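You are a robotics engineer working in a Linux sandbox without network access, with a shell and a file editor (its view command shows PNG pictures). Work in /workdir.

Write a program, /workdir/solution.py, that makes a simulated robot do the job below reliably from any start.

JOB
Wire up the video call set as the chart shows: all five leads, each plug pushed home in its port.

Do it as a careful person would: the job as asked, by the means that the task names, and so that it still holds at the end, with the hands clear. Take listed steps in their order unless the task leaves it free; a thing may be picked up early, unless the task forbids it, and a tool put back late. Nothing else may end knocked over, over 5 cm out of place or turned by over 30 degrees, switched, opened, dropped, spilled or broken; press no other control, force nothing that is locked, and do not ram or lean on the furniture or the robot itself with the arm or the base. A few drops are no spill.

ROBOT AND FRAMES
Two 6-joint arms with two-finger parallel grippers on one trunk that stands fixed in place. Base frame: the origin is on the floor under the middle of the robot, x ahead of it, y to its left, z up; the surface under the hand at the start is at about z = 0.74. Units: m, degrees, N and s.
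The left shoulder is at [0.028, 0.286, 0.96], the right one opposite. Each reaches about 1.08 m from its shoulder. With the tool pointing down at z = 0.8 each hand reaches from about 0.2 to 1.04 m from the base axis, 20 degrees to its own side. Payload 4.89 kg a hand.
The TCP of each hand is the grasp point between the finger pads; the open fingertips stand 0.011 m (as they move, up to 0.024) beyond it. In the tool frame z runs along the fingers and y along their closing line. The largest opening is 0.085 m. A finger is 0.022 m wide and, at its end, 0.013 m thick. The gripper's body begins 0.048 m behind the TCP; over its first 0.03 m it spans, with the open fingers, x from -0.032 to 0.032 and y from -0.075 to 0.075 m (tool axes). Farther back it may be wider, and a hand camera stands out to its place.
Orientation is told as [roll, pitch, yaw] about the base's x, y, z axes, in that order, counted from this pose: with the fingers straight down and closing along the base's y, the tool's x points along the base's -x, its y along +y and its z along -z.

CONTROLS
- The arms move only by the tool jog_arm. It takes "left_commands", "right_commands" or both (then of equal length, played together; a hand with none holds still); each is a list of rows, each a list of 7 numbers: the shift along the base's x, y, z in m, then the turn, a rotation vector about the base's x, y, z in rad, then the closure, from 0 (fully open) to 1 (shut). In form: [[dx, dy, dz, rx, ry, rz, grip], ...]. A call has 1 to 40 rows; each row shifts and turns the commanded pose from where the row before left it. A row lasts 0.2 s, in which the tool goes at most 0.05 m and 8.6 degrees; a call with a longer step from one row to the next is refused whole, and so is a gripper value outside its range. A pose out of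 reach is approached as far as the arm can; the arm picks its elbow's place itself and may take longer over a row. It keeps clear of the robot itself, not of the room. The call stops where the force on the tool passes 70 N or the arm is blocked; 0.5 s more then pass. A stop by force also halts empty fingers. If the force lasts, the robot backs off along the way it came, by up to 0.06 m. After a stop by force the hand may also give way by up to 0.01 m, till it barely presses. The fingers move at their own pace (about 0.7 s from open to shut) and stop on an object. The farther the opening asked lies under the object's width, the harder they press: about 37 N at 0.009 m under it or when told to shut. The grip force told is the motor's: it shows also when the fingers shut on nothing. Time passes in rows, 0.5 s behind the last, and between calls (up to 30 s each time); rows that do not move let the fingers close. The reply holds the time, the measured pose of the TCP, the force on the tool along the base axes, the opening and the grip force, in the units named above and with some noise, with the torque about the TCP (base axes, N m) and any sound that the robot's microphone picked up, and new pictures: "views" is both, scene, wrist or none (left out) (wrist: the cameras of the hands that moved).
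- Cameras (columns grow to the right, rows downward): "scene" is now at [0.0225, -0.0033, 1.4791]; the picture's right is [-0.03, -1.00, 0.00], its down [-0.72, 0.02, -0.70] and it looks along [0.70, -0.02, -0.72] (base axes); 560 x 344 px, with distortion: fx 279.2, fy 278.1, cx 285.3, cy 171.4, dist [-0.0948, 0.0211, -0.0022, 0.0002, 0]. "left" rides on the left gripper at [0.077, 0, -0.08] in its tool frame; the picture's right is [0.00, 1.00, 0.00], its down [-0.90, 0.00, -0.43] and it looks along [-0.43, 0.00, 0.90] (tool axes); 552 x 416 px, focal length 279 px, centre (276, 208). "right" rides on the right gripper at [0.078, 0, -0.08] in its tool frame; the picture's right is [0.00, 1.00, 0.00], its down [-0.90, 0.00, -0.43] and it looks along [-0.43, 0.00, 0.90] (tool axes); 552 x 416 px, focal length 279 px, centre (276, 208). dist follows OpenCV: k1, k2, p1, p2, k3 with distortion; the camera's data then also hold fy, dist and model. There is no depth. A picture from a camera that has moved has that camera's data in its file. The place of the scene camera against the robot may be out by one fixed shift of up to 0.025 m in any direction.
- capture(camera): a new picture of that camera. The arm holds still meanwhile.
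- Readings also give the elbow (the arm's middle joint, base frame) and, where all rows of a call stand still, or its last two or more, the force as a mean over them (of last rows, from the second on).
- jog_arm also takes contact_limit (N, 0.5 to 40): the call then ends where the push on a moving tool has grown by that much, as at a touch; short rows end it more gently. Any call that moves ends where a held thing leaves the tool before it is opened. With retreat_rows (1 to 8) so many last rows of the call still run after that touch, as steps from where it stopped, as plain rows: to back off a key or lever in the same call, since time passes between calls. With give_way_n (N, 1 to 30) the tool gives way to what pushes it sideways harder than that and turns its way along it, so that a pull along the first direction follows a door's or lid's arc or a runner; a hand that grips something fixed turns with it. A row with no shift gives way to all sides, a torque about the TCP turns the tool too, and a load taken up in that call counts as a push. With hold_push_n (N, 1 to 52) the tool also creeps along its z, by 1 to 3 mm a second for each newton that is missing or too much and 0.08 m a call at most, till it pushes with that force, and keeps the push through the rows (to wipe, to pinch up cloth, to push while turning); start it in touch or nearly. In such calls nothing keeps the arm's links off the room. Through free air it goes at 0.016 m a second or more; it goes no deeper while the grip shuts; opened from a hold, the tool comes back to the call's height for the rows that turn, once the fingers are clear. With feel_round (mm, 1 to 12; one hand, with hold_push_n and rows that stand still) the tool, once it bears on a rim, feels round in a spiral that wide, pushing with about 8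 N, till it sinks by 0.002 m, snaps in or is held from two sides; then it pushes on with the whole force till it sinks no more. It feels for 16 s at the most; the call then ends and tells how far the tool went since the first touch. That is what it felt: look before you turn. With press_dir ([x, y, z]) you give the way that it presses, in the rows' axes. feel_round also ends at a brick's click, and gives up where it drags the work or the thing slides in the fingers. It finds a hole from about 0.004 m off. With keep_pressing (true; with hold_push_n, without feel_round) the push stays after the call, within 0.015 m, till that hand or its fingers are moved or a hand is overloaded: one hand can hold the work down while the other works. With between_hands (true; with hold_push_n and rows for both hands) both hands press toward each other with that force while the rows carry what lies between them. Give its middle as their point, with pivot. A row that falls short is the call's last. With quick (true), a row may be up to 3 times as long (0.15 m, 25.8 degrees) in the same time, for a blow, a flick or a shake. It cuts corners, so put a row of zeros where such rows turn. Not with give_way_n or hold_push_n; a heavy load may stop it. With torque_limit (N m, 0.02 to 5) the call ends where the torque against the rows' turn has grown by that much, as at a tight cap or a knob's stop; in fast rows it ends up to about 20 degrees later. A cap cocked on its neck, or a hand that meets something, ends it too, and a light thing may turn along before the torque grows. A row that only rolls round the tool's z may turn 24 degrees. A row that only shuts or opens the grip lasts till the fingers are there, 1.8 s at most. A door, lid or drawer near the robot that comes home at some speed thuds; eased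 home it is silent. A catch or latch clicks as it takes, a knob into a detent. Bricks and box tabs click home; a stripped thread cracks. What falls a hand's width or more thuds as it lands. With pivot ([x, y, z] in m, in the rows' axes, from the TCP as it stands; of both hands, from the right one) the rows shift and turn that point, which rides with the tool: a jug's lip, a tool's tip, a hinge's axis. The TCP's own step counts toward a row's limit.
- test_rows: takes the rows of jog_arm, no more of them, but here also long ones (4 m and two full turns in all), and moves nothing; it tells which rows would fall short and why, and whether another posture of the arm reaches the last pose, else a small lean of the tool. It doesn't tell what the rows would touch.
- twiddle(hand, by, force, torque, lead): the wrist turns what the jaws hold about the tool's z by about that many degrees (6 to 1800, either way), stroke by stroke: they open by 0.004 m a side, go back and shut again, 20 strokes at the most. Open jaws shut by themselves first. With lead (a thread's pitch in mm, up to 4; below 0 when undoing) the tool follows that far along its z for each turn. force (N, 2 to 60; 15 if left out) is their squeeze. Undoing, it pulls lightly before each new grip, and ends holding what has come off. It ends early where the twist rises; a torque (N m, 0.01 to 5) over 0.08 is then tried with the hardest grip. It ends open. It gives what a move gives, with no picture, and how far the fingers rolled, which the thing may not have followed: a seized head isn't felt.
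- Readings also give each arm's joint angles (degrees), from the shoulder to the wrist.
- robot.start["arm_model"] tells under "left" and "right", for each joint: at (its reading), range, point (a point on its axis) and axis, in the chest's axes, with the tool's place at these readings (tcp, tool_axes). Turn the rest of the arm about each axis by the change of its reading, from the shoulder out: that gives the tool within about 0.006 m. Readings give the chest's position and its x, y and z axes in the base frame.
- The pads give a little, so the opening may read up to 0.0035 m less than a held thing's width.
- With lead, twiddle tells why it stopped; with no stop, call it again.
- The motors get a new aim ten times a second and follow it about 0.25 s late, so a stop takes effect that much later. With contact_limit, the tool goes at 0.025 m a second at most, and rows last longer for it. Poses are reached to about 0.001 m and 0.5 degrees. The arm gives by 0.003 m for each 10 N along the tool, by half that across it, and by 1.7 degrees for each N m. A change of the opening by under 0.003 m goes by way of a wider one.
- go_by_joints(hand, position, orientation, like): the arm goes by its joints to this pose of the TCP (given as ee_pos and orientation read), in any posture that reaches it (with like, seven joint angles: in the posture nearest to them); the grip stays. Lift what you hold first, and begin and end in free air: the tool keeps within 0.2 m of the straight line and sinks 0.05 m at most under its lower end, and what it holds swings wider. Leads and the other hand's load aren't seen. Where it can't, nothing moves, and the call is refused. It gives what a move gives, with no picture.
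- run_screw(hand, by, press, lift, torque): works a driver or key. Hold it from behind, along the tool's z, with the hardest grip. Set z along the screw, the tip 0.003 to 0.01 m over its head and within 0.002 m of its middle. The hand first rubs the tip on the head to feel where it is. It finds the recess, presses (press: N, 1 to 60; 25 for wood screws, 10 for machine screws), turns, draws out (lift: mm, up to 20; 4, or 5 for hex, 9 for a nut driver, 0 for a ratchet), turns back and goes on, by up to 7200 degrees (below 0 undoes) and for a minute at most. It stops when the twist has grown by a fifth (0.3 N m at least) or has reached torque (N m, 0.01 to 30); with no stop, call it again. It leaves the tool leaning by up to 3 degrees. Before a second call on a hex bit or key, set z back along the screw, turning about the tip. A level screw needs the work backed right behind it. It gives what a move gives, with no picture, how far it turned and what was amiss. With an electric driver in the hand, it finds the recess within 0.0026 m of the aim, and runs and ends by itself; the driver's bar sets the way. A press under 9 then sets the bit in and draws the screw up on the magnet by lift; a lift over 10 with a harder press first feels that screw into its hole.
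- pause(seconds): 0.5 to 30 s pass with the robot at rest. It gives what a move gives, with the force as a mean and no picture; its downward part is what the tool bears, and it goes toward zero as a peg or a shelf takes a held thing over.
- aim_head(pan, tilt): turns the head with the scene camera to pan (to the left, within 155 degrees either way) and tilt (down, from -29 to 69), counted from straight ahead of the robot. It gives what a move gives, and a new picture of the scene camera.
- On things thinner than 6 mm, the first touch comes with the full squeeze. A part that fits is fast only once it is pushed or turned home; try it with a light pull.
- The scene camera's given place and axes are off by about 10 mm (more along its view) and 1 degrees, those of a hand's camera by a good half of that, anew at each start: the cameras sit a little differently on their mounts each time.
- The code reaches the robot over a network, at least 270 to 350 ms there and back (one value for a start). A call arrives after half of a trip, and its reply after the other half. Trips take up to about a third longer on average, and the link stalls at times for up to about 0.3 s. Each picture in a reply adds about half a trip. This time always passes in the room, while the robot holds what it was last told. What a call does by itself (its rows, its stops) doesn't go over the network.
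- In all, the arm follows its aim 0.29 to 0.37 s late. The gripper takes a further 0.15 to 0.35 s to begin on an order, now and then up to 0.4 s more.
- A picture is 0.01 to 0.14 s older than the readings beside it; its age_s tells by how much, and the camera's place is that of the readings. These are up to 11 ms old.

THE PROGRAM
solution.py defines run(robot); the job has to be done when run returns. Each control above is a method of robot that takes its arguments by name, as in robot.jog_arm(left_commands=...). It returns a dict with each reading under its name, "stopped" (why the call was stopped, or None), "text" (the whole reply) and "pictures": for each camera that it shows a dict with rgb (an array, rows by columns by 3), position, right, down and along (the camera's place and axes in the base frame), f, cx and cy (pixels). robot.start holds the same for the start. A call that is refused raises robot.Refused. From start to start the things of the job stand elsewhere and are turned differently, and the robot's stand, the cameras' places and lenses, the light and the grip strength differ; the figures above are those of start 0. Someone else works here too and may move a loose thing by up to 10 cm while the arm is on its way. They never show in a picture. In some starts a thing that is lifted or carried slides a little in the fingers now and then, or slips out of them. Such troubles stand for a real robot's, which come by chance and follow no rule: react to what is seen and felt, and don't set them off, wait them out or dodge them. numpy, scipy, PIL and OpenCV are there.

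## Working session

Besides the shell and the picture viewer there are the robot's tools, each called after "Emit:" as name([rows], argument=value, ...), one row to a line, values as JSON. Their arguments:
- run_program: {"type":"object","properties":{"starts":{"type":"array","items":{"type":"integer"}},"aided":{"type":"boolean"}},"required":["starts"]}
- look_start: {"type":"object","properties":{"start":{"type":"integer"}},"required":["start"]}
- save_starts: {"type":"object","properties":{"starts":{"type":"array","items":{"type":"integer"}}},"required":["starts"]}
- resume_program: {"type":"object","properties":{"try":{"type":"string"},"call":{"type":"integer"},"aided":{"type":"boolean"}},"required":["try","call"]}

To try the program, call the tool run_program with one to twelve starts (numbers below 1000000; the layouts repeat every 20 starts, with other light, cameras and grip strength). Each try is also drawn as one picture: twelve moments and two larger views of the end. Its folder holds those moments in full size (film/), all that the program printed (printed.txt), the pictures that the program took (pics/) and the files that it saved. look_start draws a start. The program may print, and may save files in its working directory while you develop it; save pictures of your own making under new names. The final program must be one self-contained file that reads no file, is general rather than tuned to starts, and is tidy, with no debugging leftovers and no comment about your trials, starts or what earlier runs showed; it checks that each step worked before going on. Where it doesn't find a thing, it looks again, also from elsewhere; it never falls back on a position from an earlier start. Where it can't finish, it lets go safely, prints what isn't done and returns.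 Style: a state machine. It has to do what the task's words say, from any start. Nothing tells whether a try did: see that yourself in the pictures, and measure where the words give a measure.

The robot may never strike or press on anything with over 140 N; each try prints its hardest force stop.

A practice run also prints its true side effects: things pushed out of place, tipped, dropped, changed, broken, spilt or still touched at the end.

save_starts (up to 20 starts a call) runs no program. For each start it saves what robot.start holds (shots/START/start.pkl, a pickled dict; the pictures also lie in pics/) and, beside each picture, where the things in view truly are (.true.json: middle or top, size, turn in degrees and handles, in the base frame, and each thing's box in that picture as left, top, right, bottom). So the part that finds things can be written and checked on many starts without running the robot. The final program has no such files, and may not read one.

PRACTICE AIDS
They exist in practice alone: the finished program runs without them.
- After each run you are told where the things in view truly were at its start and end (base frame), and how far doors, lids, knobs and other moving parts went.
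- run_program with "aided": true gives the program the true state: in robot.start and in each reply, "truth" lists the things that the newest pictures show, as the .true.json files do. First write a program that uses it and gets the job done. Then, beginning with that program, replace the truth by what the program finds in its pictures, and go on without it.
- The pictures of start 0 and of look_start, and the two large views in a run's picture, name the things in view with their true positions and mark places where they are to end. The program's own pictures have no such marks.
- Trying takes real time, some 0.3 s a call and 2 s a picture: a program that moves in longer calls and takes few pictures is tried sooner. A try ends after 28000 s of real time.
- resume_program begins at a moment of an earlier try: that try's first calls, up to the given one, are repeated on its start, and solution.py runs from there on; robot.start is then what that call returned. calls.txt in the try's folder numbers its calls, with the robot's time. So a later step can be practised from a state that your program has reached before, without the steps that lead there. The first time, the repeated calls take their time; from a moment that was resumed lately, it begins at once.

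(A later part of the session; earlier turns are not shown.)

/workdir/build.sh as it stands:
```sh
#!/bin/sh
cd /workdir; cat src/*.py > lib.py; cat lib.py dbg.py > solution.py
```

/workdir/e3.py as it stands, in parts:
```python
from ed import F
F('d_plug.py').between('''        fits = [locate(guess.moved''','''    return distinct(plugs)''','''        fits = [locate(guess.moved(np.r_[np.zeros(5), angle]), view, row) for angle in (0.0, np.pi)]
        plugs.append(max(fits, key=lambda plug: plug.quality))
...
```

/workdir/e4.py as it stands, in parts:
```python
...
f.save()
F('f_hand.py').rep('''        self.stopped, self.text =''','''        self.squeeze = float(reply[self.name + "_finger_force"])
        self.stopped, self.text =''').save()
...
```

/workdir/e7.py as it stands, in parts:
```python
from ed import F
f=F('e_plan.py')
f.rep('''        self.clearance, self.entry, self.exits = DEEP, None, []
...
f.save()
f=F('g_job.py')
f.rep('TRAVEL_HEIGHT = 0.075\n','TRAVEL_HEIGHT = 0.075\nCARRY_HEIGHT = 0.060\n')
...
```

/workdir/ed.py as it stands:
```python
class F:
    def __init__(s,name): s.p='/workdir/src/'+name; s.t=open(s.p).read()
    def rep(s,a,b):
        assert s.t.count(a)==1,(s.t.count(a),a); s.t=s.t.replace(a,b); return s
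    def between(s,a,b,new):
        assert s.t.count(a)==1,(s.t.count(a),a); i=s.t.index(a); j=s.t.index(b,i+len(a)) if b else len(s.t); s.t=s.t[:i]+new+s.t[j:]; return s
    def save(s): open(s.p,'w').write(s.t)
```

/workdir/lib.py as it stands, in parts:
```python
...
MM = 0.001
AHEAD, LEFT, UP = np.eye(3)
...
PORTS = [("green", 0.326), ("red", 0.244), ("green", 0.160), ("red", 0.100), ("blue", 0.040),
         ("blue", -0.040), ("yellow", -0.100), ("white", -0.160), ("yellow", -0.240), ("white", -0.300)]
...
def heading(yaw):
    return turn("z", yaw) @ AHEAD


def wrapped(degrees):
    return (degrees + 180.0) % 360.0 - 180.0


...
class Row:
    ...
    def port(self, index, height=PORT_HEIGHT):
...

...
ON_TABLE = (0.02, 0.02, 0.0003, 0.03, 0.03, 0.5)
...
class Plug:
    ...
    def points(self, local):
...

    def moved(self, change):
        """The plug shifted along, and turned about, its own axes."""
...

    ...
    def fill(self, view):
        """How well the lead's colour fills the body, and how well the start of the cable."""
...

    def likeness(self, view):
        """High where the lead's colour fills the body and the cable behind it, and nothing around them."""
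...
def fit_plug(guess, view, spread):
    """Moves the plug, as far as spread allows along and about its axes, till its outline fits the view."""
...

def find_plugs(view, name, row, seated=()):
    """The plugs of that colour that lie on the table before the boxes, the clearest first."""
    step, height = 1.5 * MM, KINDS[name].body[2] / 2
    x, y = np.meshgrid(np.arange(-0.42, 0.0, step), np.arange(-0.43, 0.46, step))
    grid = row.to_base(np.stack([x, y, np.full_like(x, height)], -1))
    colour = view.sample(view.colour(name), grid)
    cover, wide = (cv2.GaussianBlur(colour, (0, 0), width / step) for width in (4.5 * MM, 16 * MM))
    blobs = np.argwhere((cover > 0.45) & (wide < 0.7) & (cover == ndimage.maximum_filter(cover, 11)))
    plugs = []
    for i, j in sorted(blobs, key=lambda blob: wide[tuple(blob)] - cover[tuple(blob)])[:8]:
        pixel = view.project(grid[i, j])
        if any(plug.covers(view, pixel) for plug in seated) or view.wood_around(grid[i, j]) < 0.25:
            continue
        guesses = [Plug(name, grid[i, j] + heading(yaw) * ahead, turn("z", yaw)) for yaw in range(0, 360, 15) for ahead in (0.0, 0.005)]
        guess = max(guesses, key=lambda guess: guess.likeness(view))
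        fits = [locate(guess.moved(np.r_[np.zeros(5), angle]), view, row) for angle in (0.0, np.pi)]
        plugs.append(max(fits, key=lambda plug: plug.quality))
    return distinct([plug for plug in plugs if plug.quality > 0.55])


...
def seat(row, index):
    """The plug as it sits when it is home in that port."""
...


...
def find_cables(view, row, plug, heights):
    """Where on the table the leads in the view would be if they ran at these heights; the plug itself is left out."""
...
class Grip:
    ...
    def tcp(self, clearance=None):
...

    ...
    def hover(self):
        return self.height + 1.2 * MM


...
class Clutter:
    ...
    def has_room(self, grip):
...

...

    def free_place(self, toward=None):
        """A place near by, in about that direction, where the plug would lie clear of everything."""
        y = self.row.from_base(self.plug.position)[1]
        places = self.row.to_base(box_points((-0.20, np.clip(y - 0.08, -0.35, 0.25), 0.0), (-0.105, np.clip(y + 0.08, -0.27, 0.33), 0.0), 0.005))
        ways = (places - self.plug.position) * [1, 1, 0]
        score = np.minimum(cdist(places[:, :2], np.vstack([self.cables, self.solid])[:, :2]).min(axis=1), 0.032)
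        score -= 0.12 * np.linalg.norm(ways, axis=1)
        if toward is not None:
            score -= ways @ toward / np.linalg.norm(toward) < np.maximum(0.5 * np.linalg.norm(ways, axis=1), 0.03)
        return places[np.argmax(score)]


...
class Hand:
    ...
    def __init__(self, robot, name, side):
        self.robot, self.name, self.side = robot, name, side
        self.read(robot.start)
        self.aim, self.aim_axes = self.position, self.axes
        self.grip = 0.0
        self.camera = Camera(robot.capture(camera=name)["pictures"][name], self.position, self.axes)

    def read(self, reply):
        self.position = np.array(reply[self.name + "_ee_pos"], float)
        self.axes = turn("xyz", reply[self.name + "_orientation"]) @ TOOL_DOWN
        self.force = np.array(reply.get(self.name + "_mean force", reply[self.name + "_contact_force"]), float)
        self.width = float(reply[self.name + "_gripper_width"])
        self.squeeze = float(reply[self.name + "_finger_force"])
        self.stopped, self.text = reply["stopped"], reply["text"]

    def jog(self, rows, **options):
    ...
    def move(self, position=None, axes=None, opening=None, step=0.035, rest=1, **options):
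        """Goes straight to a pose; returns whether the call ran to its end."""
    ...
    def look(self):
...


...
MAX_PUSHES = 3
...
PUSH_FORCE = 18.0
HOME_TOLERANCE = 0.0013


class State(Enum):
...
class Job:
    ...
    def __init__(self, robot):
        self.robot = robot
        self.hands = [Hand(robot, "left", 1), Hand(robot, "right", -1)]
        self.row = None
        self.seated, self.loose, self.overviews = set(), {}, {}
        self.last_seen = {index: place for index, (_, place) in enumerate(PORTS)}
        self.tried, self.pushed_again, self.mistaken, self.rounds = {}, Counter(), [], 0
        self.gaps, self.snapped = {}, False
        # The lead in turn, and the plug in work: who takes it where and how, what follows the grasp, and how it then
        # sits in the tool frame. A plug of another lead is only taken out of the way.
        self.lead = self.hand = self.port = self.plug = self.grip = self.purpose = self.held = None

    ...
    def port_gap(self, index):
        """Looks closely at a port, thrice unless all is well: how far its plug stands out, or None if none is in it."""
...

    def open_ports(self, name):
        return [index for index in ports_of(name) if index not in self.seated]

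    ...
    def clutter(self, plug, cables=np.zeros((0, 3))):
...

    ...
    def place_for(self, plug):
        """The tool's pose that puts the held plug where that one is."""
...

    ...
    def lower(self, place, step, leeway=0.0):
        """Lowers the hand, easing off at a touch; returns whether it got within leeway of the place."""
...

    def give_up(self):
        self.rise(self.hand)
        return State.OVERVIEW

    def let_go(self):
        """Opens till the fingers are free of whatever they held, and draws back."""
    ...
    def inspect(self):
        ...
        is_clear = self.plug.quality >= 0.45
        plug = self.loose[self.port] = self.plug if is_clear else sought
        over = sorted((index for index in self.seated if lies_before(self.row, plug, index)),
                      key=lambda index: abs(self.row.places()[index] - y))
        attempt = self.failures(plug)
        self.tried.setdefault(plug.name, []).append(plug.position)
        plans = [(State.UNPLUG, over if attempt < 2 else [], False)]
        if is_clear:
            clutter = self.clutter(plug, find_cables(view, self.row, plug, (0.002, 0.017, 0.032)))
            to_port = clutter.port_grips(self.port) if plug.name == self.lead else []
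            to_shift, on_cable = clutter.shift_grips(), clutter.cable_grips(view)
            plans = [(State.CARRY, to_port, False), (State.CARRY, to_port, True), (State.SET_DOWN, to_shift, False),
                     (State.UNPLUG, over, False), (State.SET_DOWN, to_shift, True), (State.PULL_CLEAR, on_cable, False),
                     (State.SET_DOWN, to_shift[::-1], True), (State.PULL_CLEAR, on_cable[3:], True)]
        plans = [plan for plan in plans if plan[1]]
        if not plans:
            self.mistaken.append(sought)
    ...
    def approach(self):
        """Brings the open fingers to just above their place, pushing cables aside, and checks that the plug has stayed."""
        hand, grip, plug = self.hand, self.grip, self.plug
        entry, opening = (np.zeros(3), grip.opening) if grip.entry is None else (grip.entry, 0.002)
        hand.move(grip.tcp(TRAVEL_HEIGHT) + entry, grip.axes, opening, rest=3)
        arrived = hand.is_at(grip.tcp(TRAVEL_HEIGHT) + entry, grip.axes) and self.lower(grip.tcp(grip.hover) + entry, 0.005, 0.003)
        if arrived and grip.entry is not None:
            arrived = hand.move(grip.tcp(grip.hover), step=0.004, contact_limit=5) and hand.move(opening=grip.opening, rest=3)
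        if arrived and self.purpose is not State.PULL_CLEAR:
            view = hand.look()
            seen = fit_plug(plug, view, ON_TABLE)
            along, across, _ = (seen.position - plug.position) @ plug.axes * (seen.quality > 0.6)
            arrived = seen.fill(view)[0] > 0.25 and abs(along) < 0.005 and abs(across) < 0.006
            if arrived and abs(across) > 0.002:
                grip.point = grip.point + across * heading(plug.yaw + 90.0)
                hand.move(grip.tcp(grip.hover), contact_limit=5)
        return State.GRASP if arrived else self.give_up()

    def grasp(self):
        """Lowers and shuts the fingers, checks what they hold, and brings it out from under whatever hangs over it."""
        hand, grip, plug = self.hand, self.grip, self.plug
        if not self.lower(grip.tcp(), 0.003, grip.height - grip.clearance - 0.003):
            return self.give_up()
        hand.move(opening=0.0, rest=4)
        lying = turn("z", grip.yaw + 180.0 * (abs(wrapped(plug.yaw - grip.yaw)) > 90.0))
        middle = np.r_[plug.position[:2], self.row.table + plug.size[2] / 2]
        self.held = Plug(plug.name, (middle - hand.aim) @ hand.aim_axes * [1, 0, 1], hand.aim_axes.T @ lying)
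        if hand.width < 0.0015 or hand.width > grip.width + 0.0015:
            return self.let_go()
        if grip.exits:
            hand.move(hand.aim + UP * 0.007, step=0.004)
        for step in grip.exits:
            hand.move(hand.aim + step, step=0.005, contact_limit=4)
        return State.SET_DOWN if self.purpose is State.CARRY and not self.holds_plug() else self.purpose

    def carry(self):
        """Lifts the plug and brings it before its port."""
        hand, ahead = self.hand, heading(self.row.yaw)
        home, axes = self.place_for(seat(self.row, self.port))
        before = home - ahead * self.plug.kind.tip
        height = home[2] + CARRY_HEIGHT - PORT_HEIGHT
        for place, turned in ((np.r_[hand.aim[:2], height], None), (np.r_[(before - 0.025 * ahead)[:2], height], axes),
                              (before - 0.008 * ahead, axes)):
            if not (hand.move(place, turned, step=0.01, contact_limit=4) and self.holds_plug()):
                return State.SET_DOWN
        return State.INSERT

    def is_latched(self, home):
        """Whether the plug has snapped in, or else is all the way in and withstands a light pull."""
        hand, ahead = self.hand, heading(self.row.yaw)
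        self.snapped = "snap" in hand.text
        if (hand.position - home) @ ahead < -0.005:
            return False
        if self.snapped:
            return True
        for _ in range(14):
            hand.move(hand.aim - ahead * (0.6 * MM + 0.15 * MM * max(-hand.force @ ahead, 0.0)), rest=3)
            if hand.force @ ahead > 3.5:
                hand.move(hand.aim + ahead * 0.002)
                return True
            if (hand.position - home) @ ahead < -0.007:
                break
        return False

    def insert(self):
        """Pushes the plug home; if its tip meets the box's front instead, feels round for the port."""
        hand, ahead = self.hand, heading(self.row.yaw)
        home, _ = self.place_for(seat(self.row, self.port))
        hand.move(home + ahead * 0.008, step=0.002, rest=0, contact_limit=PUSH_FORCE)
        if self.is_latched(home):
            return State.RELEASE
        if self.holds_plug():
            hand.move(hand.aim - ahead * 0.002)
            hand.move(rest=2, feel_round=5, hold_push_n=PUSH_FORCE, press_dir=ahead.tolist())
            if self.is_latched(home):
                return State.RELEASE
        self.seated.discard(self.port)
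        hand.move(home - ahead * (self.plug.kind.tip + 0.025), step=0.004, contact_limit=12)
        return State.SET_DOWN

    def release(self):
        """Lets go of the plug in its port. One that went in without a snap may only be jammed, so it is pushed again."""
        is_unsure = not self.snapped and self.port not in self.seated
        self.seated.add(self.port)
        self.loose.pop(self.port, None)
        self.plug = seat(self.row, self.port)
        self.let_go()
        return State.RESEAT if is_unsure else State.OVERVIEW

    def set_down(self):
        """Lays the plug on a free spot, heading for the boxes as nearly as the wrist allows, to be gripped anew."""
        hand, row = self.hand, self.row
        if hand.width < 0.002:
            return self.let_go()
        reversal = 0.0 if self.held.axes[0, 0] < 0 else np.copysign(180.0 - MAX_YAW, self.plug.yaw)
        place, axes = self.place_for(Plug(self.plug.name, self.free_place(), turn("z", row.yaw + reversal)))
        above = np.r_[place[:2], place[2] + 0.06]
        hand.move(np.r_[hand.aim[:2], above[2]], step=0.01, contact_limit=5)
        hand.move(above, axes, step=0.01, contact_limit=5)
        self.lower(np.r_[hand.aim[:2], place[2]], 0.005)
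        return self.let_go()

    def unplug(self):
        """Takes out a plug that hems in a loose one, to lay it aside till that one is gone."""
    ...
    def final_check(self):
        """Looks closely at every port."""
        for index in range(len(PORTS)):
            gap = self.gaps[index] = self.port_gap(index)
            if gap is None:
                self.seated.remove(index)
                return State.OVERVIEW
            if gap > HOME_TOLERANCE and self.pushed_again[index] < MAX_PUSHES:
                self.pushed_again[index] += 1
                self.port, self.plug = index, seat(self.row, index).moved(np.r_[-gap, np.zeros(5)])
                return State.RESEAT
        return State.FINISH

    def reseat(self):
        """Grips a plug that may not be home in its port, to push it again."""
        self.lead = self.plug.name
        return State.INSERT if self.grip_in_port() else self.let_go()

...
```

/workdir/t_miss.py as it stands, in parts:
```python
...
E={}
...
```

```bash
cd /workdir && cat > e8.py <<'EOF'
from ed import F
F('e_plan.py').rep("return self.height + 1.2 * MM","return self.height + 2.4 * MM").save()
F('d_plug.py').rep('''def find_plugs(view''','''def follow(plug, view):
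    """Finds a plug again that may have been pushed aside a little."""
    changes = [np.r_[along, across, 0.0, 0.0, 0.0, angle] for along in (0.0, -0.006, 0.006)
               for across in np.arange(-0.018, 0.019, 0.003) for angle in (0.0, -0.25, 0.25, -0.5, 0.5)]
    return fit_plug(max(map(plug.moved, changes), key=lambda guess: guess.likeness(view)), view, ON_TABLE)


def find_plugs(view''').save()
F('f_hand.py').rep('''        self.robot, self.name, self.side = robot, name, side
''','''        self.robot, self.name, self.side = robot, name, side
        self.heard_snap = False
''').rep('''        self.stopped, self.text = reply["stopped"], reply["text"]
''','''        self.stopped = reply["stopped"]
        self.heard_snap |= "snap" in str(reply.get("heard"))
''').save()
g=F('g_job.py')
g.rep("self.gaps, self.snapped = {}, False","self.gaps, self.snapped = {}, set()")
g.rep("self.hand = self.port = self.plug = self.grip = self.purpose = self.held = None","self.hand = self.port = self.plug = self.grip = self.around = self.purpose = self.held = None")
g.rep("clutter = self.clutter(plug, find_cables(view, self.row, plug, (0.002, 0.017, 0.032)))","clutter = self.around = self.clutter(plug, find_cables(view, self.row, plug, (0.002, 0.017, 0.032)))")
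g.between('''        if arrived and self.purpose is not State.PULL_CLEAR:''','''    def grasp(self)''','''        if arrived and self.purpose is not State.PULL_CLEAR:
            arrived = self.centre_on_plug()
        return State.GRASP if arrived else self.give_up()

''')
g.rep("hand, grip, plug = self.hand, self.grip, self.plug\n        entry, opening","hand, grip = self.hand, self.grip\n        entry, opening")
g.rep('''    def give_up(self):''','''    def centre_on_plug(self):
        """Looks between the hovering fingers and follows the plug if it has shifted; returns whether it can be gripped."""
        hand, grip, plug = self.hand, self.grip, self.plug
        view = hand.look()
        seen = follow(plug, view)
        if seen.quality < 0.45:
            return plug.fill(view)[0] > 0.6
        shift = (seen.points((grip.point - plug.position) @ plug.axes) - grip.point) * [1, 1, 0]
        along, across, _ = shift @ plug.axes
        if abs(along) < 0.004 and abs(across) < 0.002:
            return True
        grip.point = grip.point + (shift if abs(along) >= 0.004 else across * heading(plug.yaw + 90.0))
        self.plug = seen
        return (abs(wrapped(seen.yaw - plug.yaw)) < 20.0 and self.around.has_room(grip)
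                and hand.move(hand.aim + UP * 1.5 * MM) and hand.move(grip.tcp(grip.hover + 1.5 * MM), step=0.004, contact_limit=5))

    def give_up(self):''')
g.rep('''        hand, ahead = self.hand, heading(self.row.yaw)
        home, axes = self.place_for(seat(self.row, self.port))
''','''        hand, ahead = self.hand, heading(self.row.yaw)
        self.snapped.discard(self.port)
        self.pushed_again[self.port] = 0
        home, axes = self.place_for(seat(self.row, self.port))
''')
g.rep('''        self.snapped = "snap" in hand.text
''','')
g.rep('''        if self.snapped:
            return True''','''        if hand.heard_snap:
            return True''')
g.rep('''        home, _ = self.place_for(seat(self.row, self.port))
        hand.move(home + ahead * 0.008''','''        home, _ = self.place_for(seat(self.row, self.port))
        hand.heard_snap = False
        hand.move(home + ahead * 0.008''')
g.between('''    def release(self):''','''    def set_down(self)''','''    def release(self):
        """Lets go of the plug in its port. One that has not snapped in may only be jammed, so it is checked at once."""
        if self.hand.heard_snap:
            self.snapped.add(self.port)
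        self.seated.add(self.port)
        self.loose.pop(self.port, None)
        self.let_go()
        return State.OVERVIEW if self.port in self.snapped else self.remedy(self.port) or State.OVERVIEW

''')
g.between('''        for index in range(len(PORTS)):
            gap = self.gaps''','''    def reseat(self)''','''        return next(filter(None, map(self.remedy, range(len(PORTS)))), State.FINISH)

''')
g.rep('''    def open_ports(self, name):''','''    def remedy(self, index):
        """Looks closely at a seated plug; returns the state that it calls for, if any."""
        gap = self.gaps[index] = self.port_gap(index)
        if gap is None:
            self.seated.remove(index)
            return State.OVERVIEW
        self.port, self.plug = index, seat(self.row, index).moved(np.r_[-gap, np.zeros(5)])
        doubts = [gap > HOME_TOLERANCE, index not in self.snapped]
        self.pushed_again[index] += any(doubts)
        if any(doubts) and self.pushed_again[index] <= MAX_PUSHES:
            return State.RESEAT
        return State.UNPLUG if all(doubts) else None

    def open_ports(self, name):''')
g.rep('''        self.lower(np.r_[hand.aim[:2], place[2]], 0.005)
        return self.let_go()''','''        self.lower(np.r_[hand.aim[:2], place[2]], 0.005)
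        if self.purpose is State.SET_DOWN and hand.width > 0.002:
            self.tried[self.plug.name] = []
        return self.let_go()''')
g.save()
EOF
python3 e8.py && ./build.sh && grep -n "hand.text\|\.text" lib.py; grep -n "UNPLUG\|def unplug" lib.py
```

```text
888:    UNPLUG = auto()
972:        return State.UNPLUG if all(doubts) else None
1147:        plans = [(State.UNPLUG, over if attempt < 2 else [], False)]
1153:                     (State.UNPLUG, over, False), (State.SET_DOWN, to_shift, True), (State.PULL_CLEAR, on_cable, False),
1160:        if self.purpose is State.UNPLUG:
1162:            return State.UNPLUG
1270:    def unplug(self):
```

```bash
cd /workdir && python3 sum.py 019 | cut -c1-260 | grep -v "^  ok" | head -120
```

```text
== 019_start20 [864.4 -68.1 739.1 0. ] (cpu 14.9)
  #63 p6 y[-130 -161] y21 q0.80 try 1 SET_DOWN tilt 0 yaw 21 shift 6 clr 4.5 entry [-4. 20.] 
      approach #66-71
  #78 p6 y[-126 -184] y2 q0.59 try 1 SET_DOWN tilt 0 yaw 2 shift 6 clr 4.5 entry [4. -20.] 
      approach #81-86
  #91 p6 y[-128 -171] y-3 q0.84 try 3 PULL_CLEAR tilt 0 yaw 5 shift -62 clr 0.0 entry [-12. 20.] 
      #98 [-189 -173 28] F [-0.7 -0.4 1.4] w12.3 r 5 LIM | grasp #98-100 w12.3 g0
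  #105 p6 y[-128 -174] y-1 q0.87 try 4 PULL_CLEAR tilt 0 yaw 4 shift -63 clr 0.0 entry [-8. 20.] 
      #112 [-190 -174 29] F [0.4 0.4 0.3] w12.4 r 5 LIM | grasp #112-114 w12.4 g0
  #140 p6 y[-130 -180] y-12 q1.01 try 4 SET_DOWN tilt 0 yaw -12 shift 0 clr 4.5 entry [-4. -20.] 
      #148 [-129 -181 38. ] F [0.7 -0.1 0.2] w23.0 r 3 LIM | grasp #148-150 w23.0 g0
  #155 p6 y[-122 -172] y2 q0.87 try 6 SET_DOWN tilt 0 yaw 2 shift -27  entry [0. -16.] 
      #163 [-147 -172 27] F [0.3 0. 1.8] w15.0 r 6 LIM | grasp #163-167>SET_DOWN w7.1 g41 | set_down #168-173
  #178 p6 y[-113 -184] y9 q1.02 try 4 SET_DOWN tilt 0 yaw 9 shift 0 clr 4.5 entry [0. -20.] 
      grasp #186-189>SET_DOWN w15.2 g42 | set_down #190-195
  #308 p1 r[-69 305] y20 q0.78 try 1 CARRY tilt 15 yaw 21 shift -2 clr 4.5 entry [12. -20.] 
      #315 [-77. 302 36] F [0.1 0. 1.7] w28.0 r 3 LIM | grasp #315-317 w28.0 g0 | overview #318-327 seated 023456789
  #328 p1 r[-72 320] y32 q0.82 try 2 CARRY tilt 15 yaw 32 shift -2 clr 4.5 entry [12. -20.] 
      approach #330-335
      final_check #362-383>FINISH | 10 gaps 
== 019_start21 [815.1 32. 740.3 0. ] (cpu 14.1)
  #151 p8 y[-176 -292] y21 q0.89 try 1 CARRY tilt 8 yaw 21 shift -2 clr 4.5 entry [4. -20.] 
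      #158 [-182 -294 37] F [-0.3 0.3 0.4] w23.0 r 4 LIM | grasp #158-160 w23.0 g0
      final_check #225-246>FINISH | 10 gaps 
== 019_start22 [665. 31.5 740. 0.1] (cpu 13.7)
  #101 p3 r[-165 201] y4 q0.82 try 1 CARRY tilt 8 yaw 4 shift -2 clr 4.5 entry [0. 24.] 
      #106 [-171 200 36. ] F [0.5 -0.9 -1.1] w1.0 r 7 LIM | approach #104-107
      final_check #221-242>FINISH | 10 gaps 
== 019_start23 [814.3 81.8 739.9 -0.1] (cpu 15.1)
      final_check #205-226>FINISH | 10 gaps 
== 019_start24 [765.6 -18.5 740.5 0.1] (cpu 14.6)
  #62 p0 g[-79 74] y1 q1.04 try 1 CARRY tilt 15 yaw 1 shift -2  
      grasp #68-69>CARRY w11.2 g30 | #71 [-77 157. 81] F [-0.2 0.2 0.1] w0.3 r 10 LEFT | carry #70-71>SET_DOWN w0.3 g25 | set_down #72-73
      reseat #96-98>INSERT | insert #99-106>RELEASE at [2.6 0.5 -2.2]
      overview #163-172 seated 012379
      overview #205-214 seated 01234579
  #215 p6 y[-208 -188] y26 q0.92 try 1 CARRY tilt 8 yaw 26 shift -2 clr 4.5 entry [12. -16.] 
      grasp #223-226>CARRY w14.9 g30 | carry #227-227>SET_DOWN w0.0 g23 | set_down #228-229
      final_check #273-278>RESEAT | reseat #279-281>INSERT | #282 [-24 327 43] F [-2.5 0.3 1.6] w11.2 heard: snap r 7 LIM | insert #282-282>RELEASE at [-0.7 1.5 -0.5] | final_check #290-311>FINISH | 11 gaps 0:4.9
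== 019_start25 [864.3 31.4 739.5 -0.1] (cpu 14.1)
      final_check #208-229>FINISH | 10 gaps 
== 019_start26 [765.4 -118.4 739.8 -0.2] (cpu 15.8)
  #27 p9 w[-167 -151] y-1 q1.03 try 1 CARRY tilt 15 yaw -1 shift -2  
      grasp #32-33>CARRY w12.0 g39 | carry #34-36>INSERT w12.0 g40 | #37 [-28 -299 51] F [-1. -0.1 -0.8] w12.0 r 11 LIM | #39 [-25 -300 49. ] F [-0.4 -0.4 -0.9] w0.0 the right tool went since the first touch: [0.0029, -0.0009, -0.002] r 3 LEF | insert #37-44>S
  #51 p6 y[-88 -224] y-4 q1.01 try 1 CARRY tilt 15 yaw -4 shift -2  
      grasp #58-59>CARRY w15.2 g40 | carry #60-62>INSERT w15.2 g39 | #63 [-27 -99 47] F [3.3 -0.6 -3.4] w15.2 r 12 LIM | #65 [-26 -98 49] F [-2.4 1.5 -1.5] w14.6 the right tool went since the first touch: [0.0039, 0.0016, 0.0015] r 3 it sank | insert #63-66>SE
      final_check #264-285>FINISH | 10 gaps 
== 019_start27 [814.3 31.2 739.8 -0. ] (cpu 15.9)
      final_check #214-235>FINISH | 10 gaps 
== 019_start29 [815.1 -18.2 739.5 0. ] (cpu 15.6)
  #63 p8 y[-173 -181] y14 q0.98 try 1 CARRY tilt 8 yaw 14 shift -2 clr 4.5 entry [4. -24.] 
      grasp #70-73>CARRY w14.8 g40 | carry #74-76>INSERT w14.8 g41 | #77 [-36. -241 54] F [-1.4 1.2 -0.2] w14.8 r 7 LIM | #79 [-14 -238 58] F [-3.5 -0.5 -0.2] w14.8 the right tool went since the first touch: [0.0202, 0.0011, 0.0036] r 3 it sa | insert #77-94>S
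      final_check #249-270>FINISH | 10 gaps 
== 019_start30 [814.4 -118.5 739.5 0.1] (cpu 16.0)
  #99 p3 r[-119 226] y3 q0.93 try 1 CARRY tilt 8 yaw 3 shift -2 clr 4.5 entry [0. -24.] 
      #107 [-124 225 36] F [-0.2 0.1 1.4] w28.0 r 3 LIM | grasp #107-109 w28.0 g0
  #114 p3 r[-120 233] y4 q0.95 try 2 CARRY tilt 8 yaw 4 shift -2 clr 4.5 entry [0. -24.] 
      #122 [-125 231 36] F [0.2 -1.4 3.3] w27.5 r 3 LIM | grasp #122-124 w27.5 g0
  #129 p3 r[-118 237] y5 q0.95 try 3 SET_DOWN tilt 0 yaw 5 shift -0 clr 4.5 entry [0. -24.] 
      #134 [-119 227 36] F [-2.1 -0.3 2.7] w2.6 r 6 LIM | approach #132-135
  #140 p3 r[-118 239] y6 q0.96 try 4 SET_DOWN tilt 0 yaw 6 shift -0 clr 4.5 entry [0. -24.] 
      grasp #148-151>SET_DOWN w19.9 g29 | set_down #152-157
  #162 p3 r[-113 217] y0 q1.01 try 3 SET_DOWN tilt 0 yaw 0 shift 0 clr 4.5 entry [0. 0.] 
      grasp #170-173>SET_DOWN w19.9 g28 | set_down #174-179
      final_check #293-314>FINISH | 10 gaps 
== 019_start31 [664.3 -118.2 739.9 0.2] (cpu 14.0)
  #27 p9 w[-138 -38] y-14 q1.05 try 1 CARRY tilt 8 yaw -13 shift -2 clr 4.5 entry [0. 0.] 
      approach #30-35
      final_check #225-246>FINISH | 10 gaps 6:1.1
== 019_start32 [714.7 81.6 739.8 -0.1] (cpu 15.0)
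      final_check #219-240>FINISH | 10 gaps 
```

```bash
cd /workdir && python3 - <<'EOF'
from ed import F
g=F('g_job.py')
g.rep("if self.purpose is State.SET_DOWN and hand.width > 0.002:","if self.purpose is State.SET_DOWN and abs(hand.width - self.grip.width) < 0.002:")
g.save()
EOF
./build.sh; python3 t_miss.py 017 018 019 | cut -c1-220 | tail -50
```

```text
017:15 36 8 r y[-103 -316] y6 tilt 15 yaw 6 shift -2 clr 1.0  | dy 0.7 push [9.2 0.7 0.1] felt [10.   0.   1.4] RELEASE [3.2 -0.5 1.1]
017:16 163 1 l r[-186 293] y56 tilt 15 yaw 56 shift -2 clr 4.5 en | dy -0.7 push [ 9.5  0.6 -0.6] felt [10.   1.6  1.6] RELEASE [1.7 0.4 0.8]
018:33 226 2 l g[-54 117] y-18 tilt 15 yaw -18 shift -2 clr 4.5 e | dy 0.3 push [ 9.6 -0.4 -0.8] felt [14.3 -0.1  1.7] RELEASE [1.6 0.9 2.4]
018:35 129 3 l r[-38 286] y-16 tilt 15 yaw -15 shift -2 clr 1.0  | dy 0.4 push [ 8.1 -0.5 -1.2] felt [ 7.9 -0.4  1.5] RELEASE [1.3 -0.4 2.4]
018:35 183 2 l g[-86 201] y-70 tilt 15 yaw -70 shift -2 clr 1.0  | dy 1.1 push [22.1 -0.9  1. ] felt  RELEASE [-0.4 0.2 -0.2]
018:37 79 9 r w[-153 -106] y-20 tilt 8 yaw -20 shift -2 clr 4.5 en | dy -0.9 push [ 8.   1.5 -0.1] felt [8.5 0.4 2. ] RELEASE [2.1 -1.2 2.2]
019:23 107 4 l b[-62 -35] y27 tilt 15 yaw 27 shift -2 clr 1.0  | dy -0.5 push [10.7 -1.1 -1.2] felt [9.7 1.9 1.1] RELEASE [2.8 0.9 2. ]
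019:24 88 0 l g[-71 140] y33 tilt 15 yaw 33 shift -2 clr 1.0  | dy 0.8 push [17.3 -0.8  1.9] felt [3.8 2.8 3.5] RELEASE [-1.6 3.4 5.9]
019:26 36 9 r w[-167 -151] y-1 tilt 15 yaw -1 shift -2 clr 1.0  | dy -0.9 push [12.   1.4  1. ] felt [ 2.9 -0.9 -2. ] SET_DOWN [-35.8 -1.6 -0. ]
019:26 62 6 r y[-88 -224] y-4 tilt 15 yaw -4 shift -2 clr 1.0  | dy 1.2 push [15.3 -0.3 -4.7] felt [3.9 1.6 1.5] SET_DOWN [-38. 0.5 -0.8]
019:27 130 4 l b[-41 43] y6 tilt 15 yaw 6 shift -2 clr 1.0  | dy -0.8 push [5.5 1.6 0.9] felt [11.4  2.   4. ] RELEASE [2.3 1.8 4.8]
019:29 76 8 r y[-173 -181] y14 tilt 8 yaw 14 shift -2 clr 4.5 ent | dy -1.6 push [ 5.1 -0.   0.1] felt [20.2  1.1  3.6] SET_DOWN [-37.4 0.5 0.2]
019:30 71 4 l b[-90 13] y-4 tilt 15 yaw -4 shift -2 clr 1.0  | dy -1.4 push [ 7.7 -1.1 -1.2] felt [9.8 1.5 1.3] RELEASE [1.5 1.8 2.1]
019:31 159 0 l g[-162 148] y19 tilt 15 yaw 19 shift -2 clr 1.0  | dy -0.9 push [ 8.2 -1.3 -0.8] felt [14.5  1.8  3.8] RELEASE [0.2 0.8 3. ]
019:31 179 2 l g[-154 49] y-82 tilt 15 yaw -82 shift -2 clr 1.0  | dy 0.4 push [12.  -0.8  0.3] felt [12.2 -0.2  1.2] RELEASE [3.7 -1.2 2.2]
(0, 'l') 27 miss 2 dy,dz,Fy,Fz [0.5 0.3 0.4 0.1] [1.  1.2 1.2 1. ]
(1, 'l') 27 miss 1 dy,dz,Fy,Fz [ 0.1  0.1 -0.  -0.1] [0.9 1.  0.7 1.1]
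(2, 'l') 25 miss 3 dy,dz,Fy,Fz [-0.   0.2  0.2 -0. ] [1.  1.1 0.9 1. ]
(3, 'l') 24 miss 1 dy,dz,Fy,Fz [-0.3  0.  -0.2 -0.7] [1.  1.  1.  0.7]
(4, 'l') 26 miss 3 dy,dz,Fy,Fz [-0.2 -0.2  0.3  0. ] [1.3 0.9 0.9 1. ]
(5, 'l') 1 miss 0 dy,dz,Fy,Fz [-0.9 -1.4 -2.8 -0.2] [0. 0. 0. 0.]
(5, 'r') 25 miss 0 dy,dz,Fy,Fz [ 0.1  0.5 -0.4  0.2] [1.  0.9 1.4 1.2]
(6, 'r') 27 miss 1 dy,dz,Fy,Fz [ 0.4  0.3 -0.1  0.1] [1.  0.7 0.8 1.2]
(7, 'r') 27 miss 0 dy,dz,Fy,Fz [0.2 0.2 0.  0.2] [1.  1.  1.  1.2]
(8, 'r') 27 miss 2 dy,dz,Fy,Fz [0.1 0.4 0.1 0.7] [1.  0.9 1.  1.2]
(9, 'r') 27 miss 2 dy,dz,Fy,Fz [ 0.8  0.2  0.6 -0.1] [1.  0.7 1.5 0.8]
```

```bash
cd /workdir && python3 - <<'EOF'
from ed import F
g=F('g_job.py')
g.rep("HOME_TOLERANCE = 0.0013\n","HOME_TOLERANCE = 0.0013\nTIP_SAG = 0.0006\n")
g.rep('''    def free_place(self, toward=None):''','''    def home_pose(self):
        """The tool's pose with the held plug home in its port."""
        place, axes = self.place_for(seat(self.row, self.port))
        return place + UP * TIP_SAG, axes

    def free_place(self, toward=None):''')
g.rep("home, axes = self.place_for(seat(self.row, self.port))","home, axes = self.home_pose()")
g.rep("home, _ = self.place_for(seat(self.row, self.port))","home, _ = self.home_pose()")
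g.save()
EOF
./build.sh; python3 -c "import lib"; sed -n '/^class Job/,/^    def survey/p' lib.py | sed -n '55,185p'
```

```text
    def port_gap(self, index):
        """Looks closely at a port, thrice unless all is well: how far its plug stands out, or None if none is in it."""
        y = self.row.places()[index]
        hand, gaps = self.take_hand(y), []
        for aside in (0.0, 0.02, -0.02):
            self.travel(hand, (-0.06, y + aside, 0.085), -5.0)
            gap = find_gap(hand.look(), self.row, index)
            gaps += [] if gap is None else [gap]
            if gaps and np.mean(gaps) < HOME_TOLERANCE:
                break
        return np.mean(gaps) if gaps else None

    def remedy(self, index):
        """Looks closely at a seated plug; returns the state that it calls for, if any."""
        gap = self.gaps[index] = self.port_gap(index)
        if gap is None:
            self.seated.remove(index)
            return State.OVERVIEW
        self.port, self.plug = index, seat(self.row, index).moved(np.r_[-gap, np.zeros(5)])
        doubts = [gap > HOME_TOLERANCE, index not in self.snapped]
        self.pushed_again[index] += any(doubts)
        if any(doubts) and self.pushed_again[index] <= MAX_PUSHES:
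            return State.RESEAT
        return State.UNPLUG if all(doubts) else None

    def open_ports(self, name):
        return [index for index in ports_of(name) if index not in self.seated]

    def plugs_in(self, views, name):
        seats = [seat(self.row, index) for index in self.seated]
        found = distinct([plug for view in views for plug in find_plugs(view, name, self.row, seats)])
        return [plug for plug in found if not any(
            plug.name == other.name and np.linalg.norm(plug.position - other.position) < 0.012 for other in self.mistaken)]

    def search(self, name, thorough):
        """The lead's loose plugs; where the overviews miss one, it looks from nearer and from elsewhere."""
        plugs, ports = self.plugs_in(self.overviews.values(), name), self.open_ports(name)
        places = [(x, y + 0.04 * (self.rounds % 3 - 1)) for x in (-0.09, -0.22) for y in np.linspace(-0.31, 0.31, 6)]
        last_seen = np.mean([self.last_seen[index] for index in ports])
        places.sort(key=lambda place: np.hypot(place[0] + 0.1, place[1] - last_seen))
        for x, y in places if thorough else places[:3]:
            if len(plugs) >= len(ports):
                break
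            plugs = distinct(plugs + self.plugs_in([self.look_down(self.take_hand(y), x, y)], name))
        if thorough and len(plugs) < len(ports):
            self.seated |= {index for index in ports if self.port_gap(index) is not None}
        return plugs[:len(self.open_ports(name))]

    def find_loose(self, thorough):
        """The loose plugs under the ports that they are to go to, so that a lead's two ends don't cross."""
        loose = {}
        for name in filter(self.open_ports, KINDS):
            plugs = sorted(self.search(name, thorough), key=lambda plug: -self.row.from_base(plug.position)[1])
            loose.update(zip(self.open_ports(name), plugs))
        self.last_seen.update({index: self.row.from_base(plug.position)[1] for index, plug in loose.items()})
        return loose

    def clutter(self, plug, cables=np.zeros((0, 3))):
        others = [other for other in self.loose.values() if np.linalg.norm(other.position - plug.position) > 0.008]
        return Clutter(self.row, plug, others, self.seated, cables)

    def failures(self, plug):
        """How often this plug was tried where it lies now."""
        return sum(np.linalg.norm(place - plug.position) < 0.018 for place in self.tried.get(plug.name, []))

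    def holds_plug(self):
        return -0.002 < self.hand.width - self.plug.size[1] < 0.0015

    def place_for(self, plug):
        """The tool's pose that puts the held plug where that one is."""
        axes = plug.axes @ self.held.axes.T
        return plug.position - axes @ self.held.position, axes

    def home_pose(self):
        """The tool's pose with the held plug home in its port."""
        place, axes = self.place_for(seat(self.row, self.port))
        return place + UP * TIP_SAG, axes

    def free_place(self, toward=None):
        cables = find_cables(self.overviews[self.hand], self.row, self.plug, (0.002, 0.02))
        if self.plug.name != self.lead:
            cables = np.vstack([cables, final_course(self.row, self.lead)])
        return self.clutter(self.plug, cables).free_place(toward) + UP * self.plug.size[2] / 2

    def lower(self, place, step, leeway=0.0):
        """Lowers the hand, easing off at a touch; returns whether it got within leeway of the place."""
        hand = self.hand
        if hand.move(place, step=step, contact_limit=4.5):
            return True
        hand.move(hand.aim + UP * 1.2 * MM)
        return hand.aim[2] < place[2] + leeway

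    def centre_on_plug(self):
        """Looks between the hovering fingers and follows the plug if it has shifted; returns whether it can be gripped."""
        hand, grip, plug = self.hand, self.grip, self.plug
        view = hand.look()
        seen = follow(plug, view)
        if seen.quality < 0.45:
            return plug.fill(view)[0] > 0.6
        shift = (seen.points((grip.point - plug.position) @ plug.axes) - grip.point) * [1, 1, 0]
        along, across, _ = shift @ plug.axes
        if abs(along) < 0.004 and abs(across) < 0.002:
            return True
        grip.point = grip.point + (shift if abs(along) >= 0.004 else across * heading(plug.yaw + 90.0))
        self.plug = seen
        return (abs(wrapped(seen.yaw - plug.yaw)) < 20.0 and self.around.has_room(grip)
                and hand.move(hand.aim + UP * 1.5 * MM) and hand.move(grip.tcp(grip.hover + 1.5 * MM), step=0.004, contact_limit=5))

    def give_up(self):
        self.rise(self.hand)
        return State.OVERVIEW

    def let_go(self):
        """Opens till the fingers are free of whatever they held, and draws back."""
        hand = self.hand
        for _ in range(3):
            hand.move(opening=min(hand.width + 2 * RELEASE_GAP, FULL_OPENING), rest=4)
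            if hand.squeeze < 1.5:
                break
        hand.move(hand.aim - hand.aim_axes[:, 2] * 0.04, step=0.01)
        self.held = None
        return self.give_up()

    def grip_in_port(self):
        """Grips a plug that sits in its port, deep and from wide in case it sags or is askew; returns whether it holds."""
        hand = self.hand = self.take_hand(self.row.places()[self.port])
        plug = self.plug
        grip = Grip(self.row, plug.points(-0.003 * AHEAD), plug.yaw, 15.0, *plug.size[1:])
        place = grip.tcp(PORT_HEIGHT - 0.012)
        hand.move(place - grip.axes[:, 2] * 0.055, grip.axes, grip.width + 0.02, rest=3)
        if not hand.move(place, step=0.004, contact_limit=4):
```

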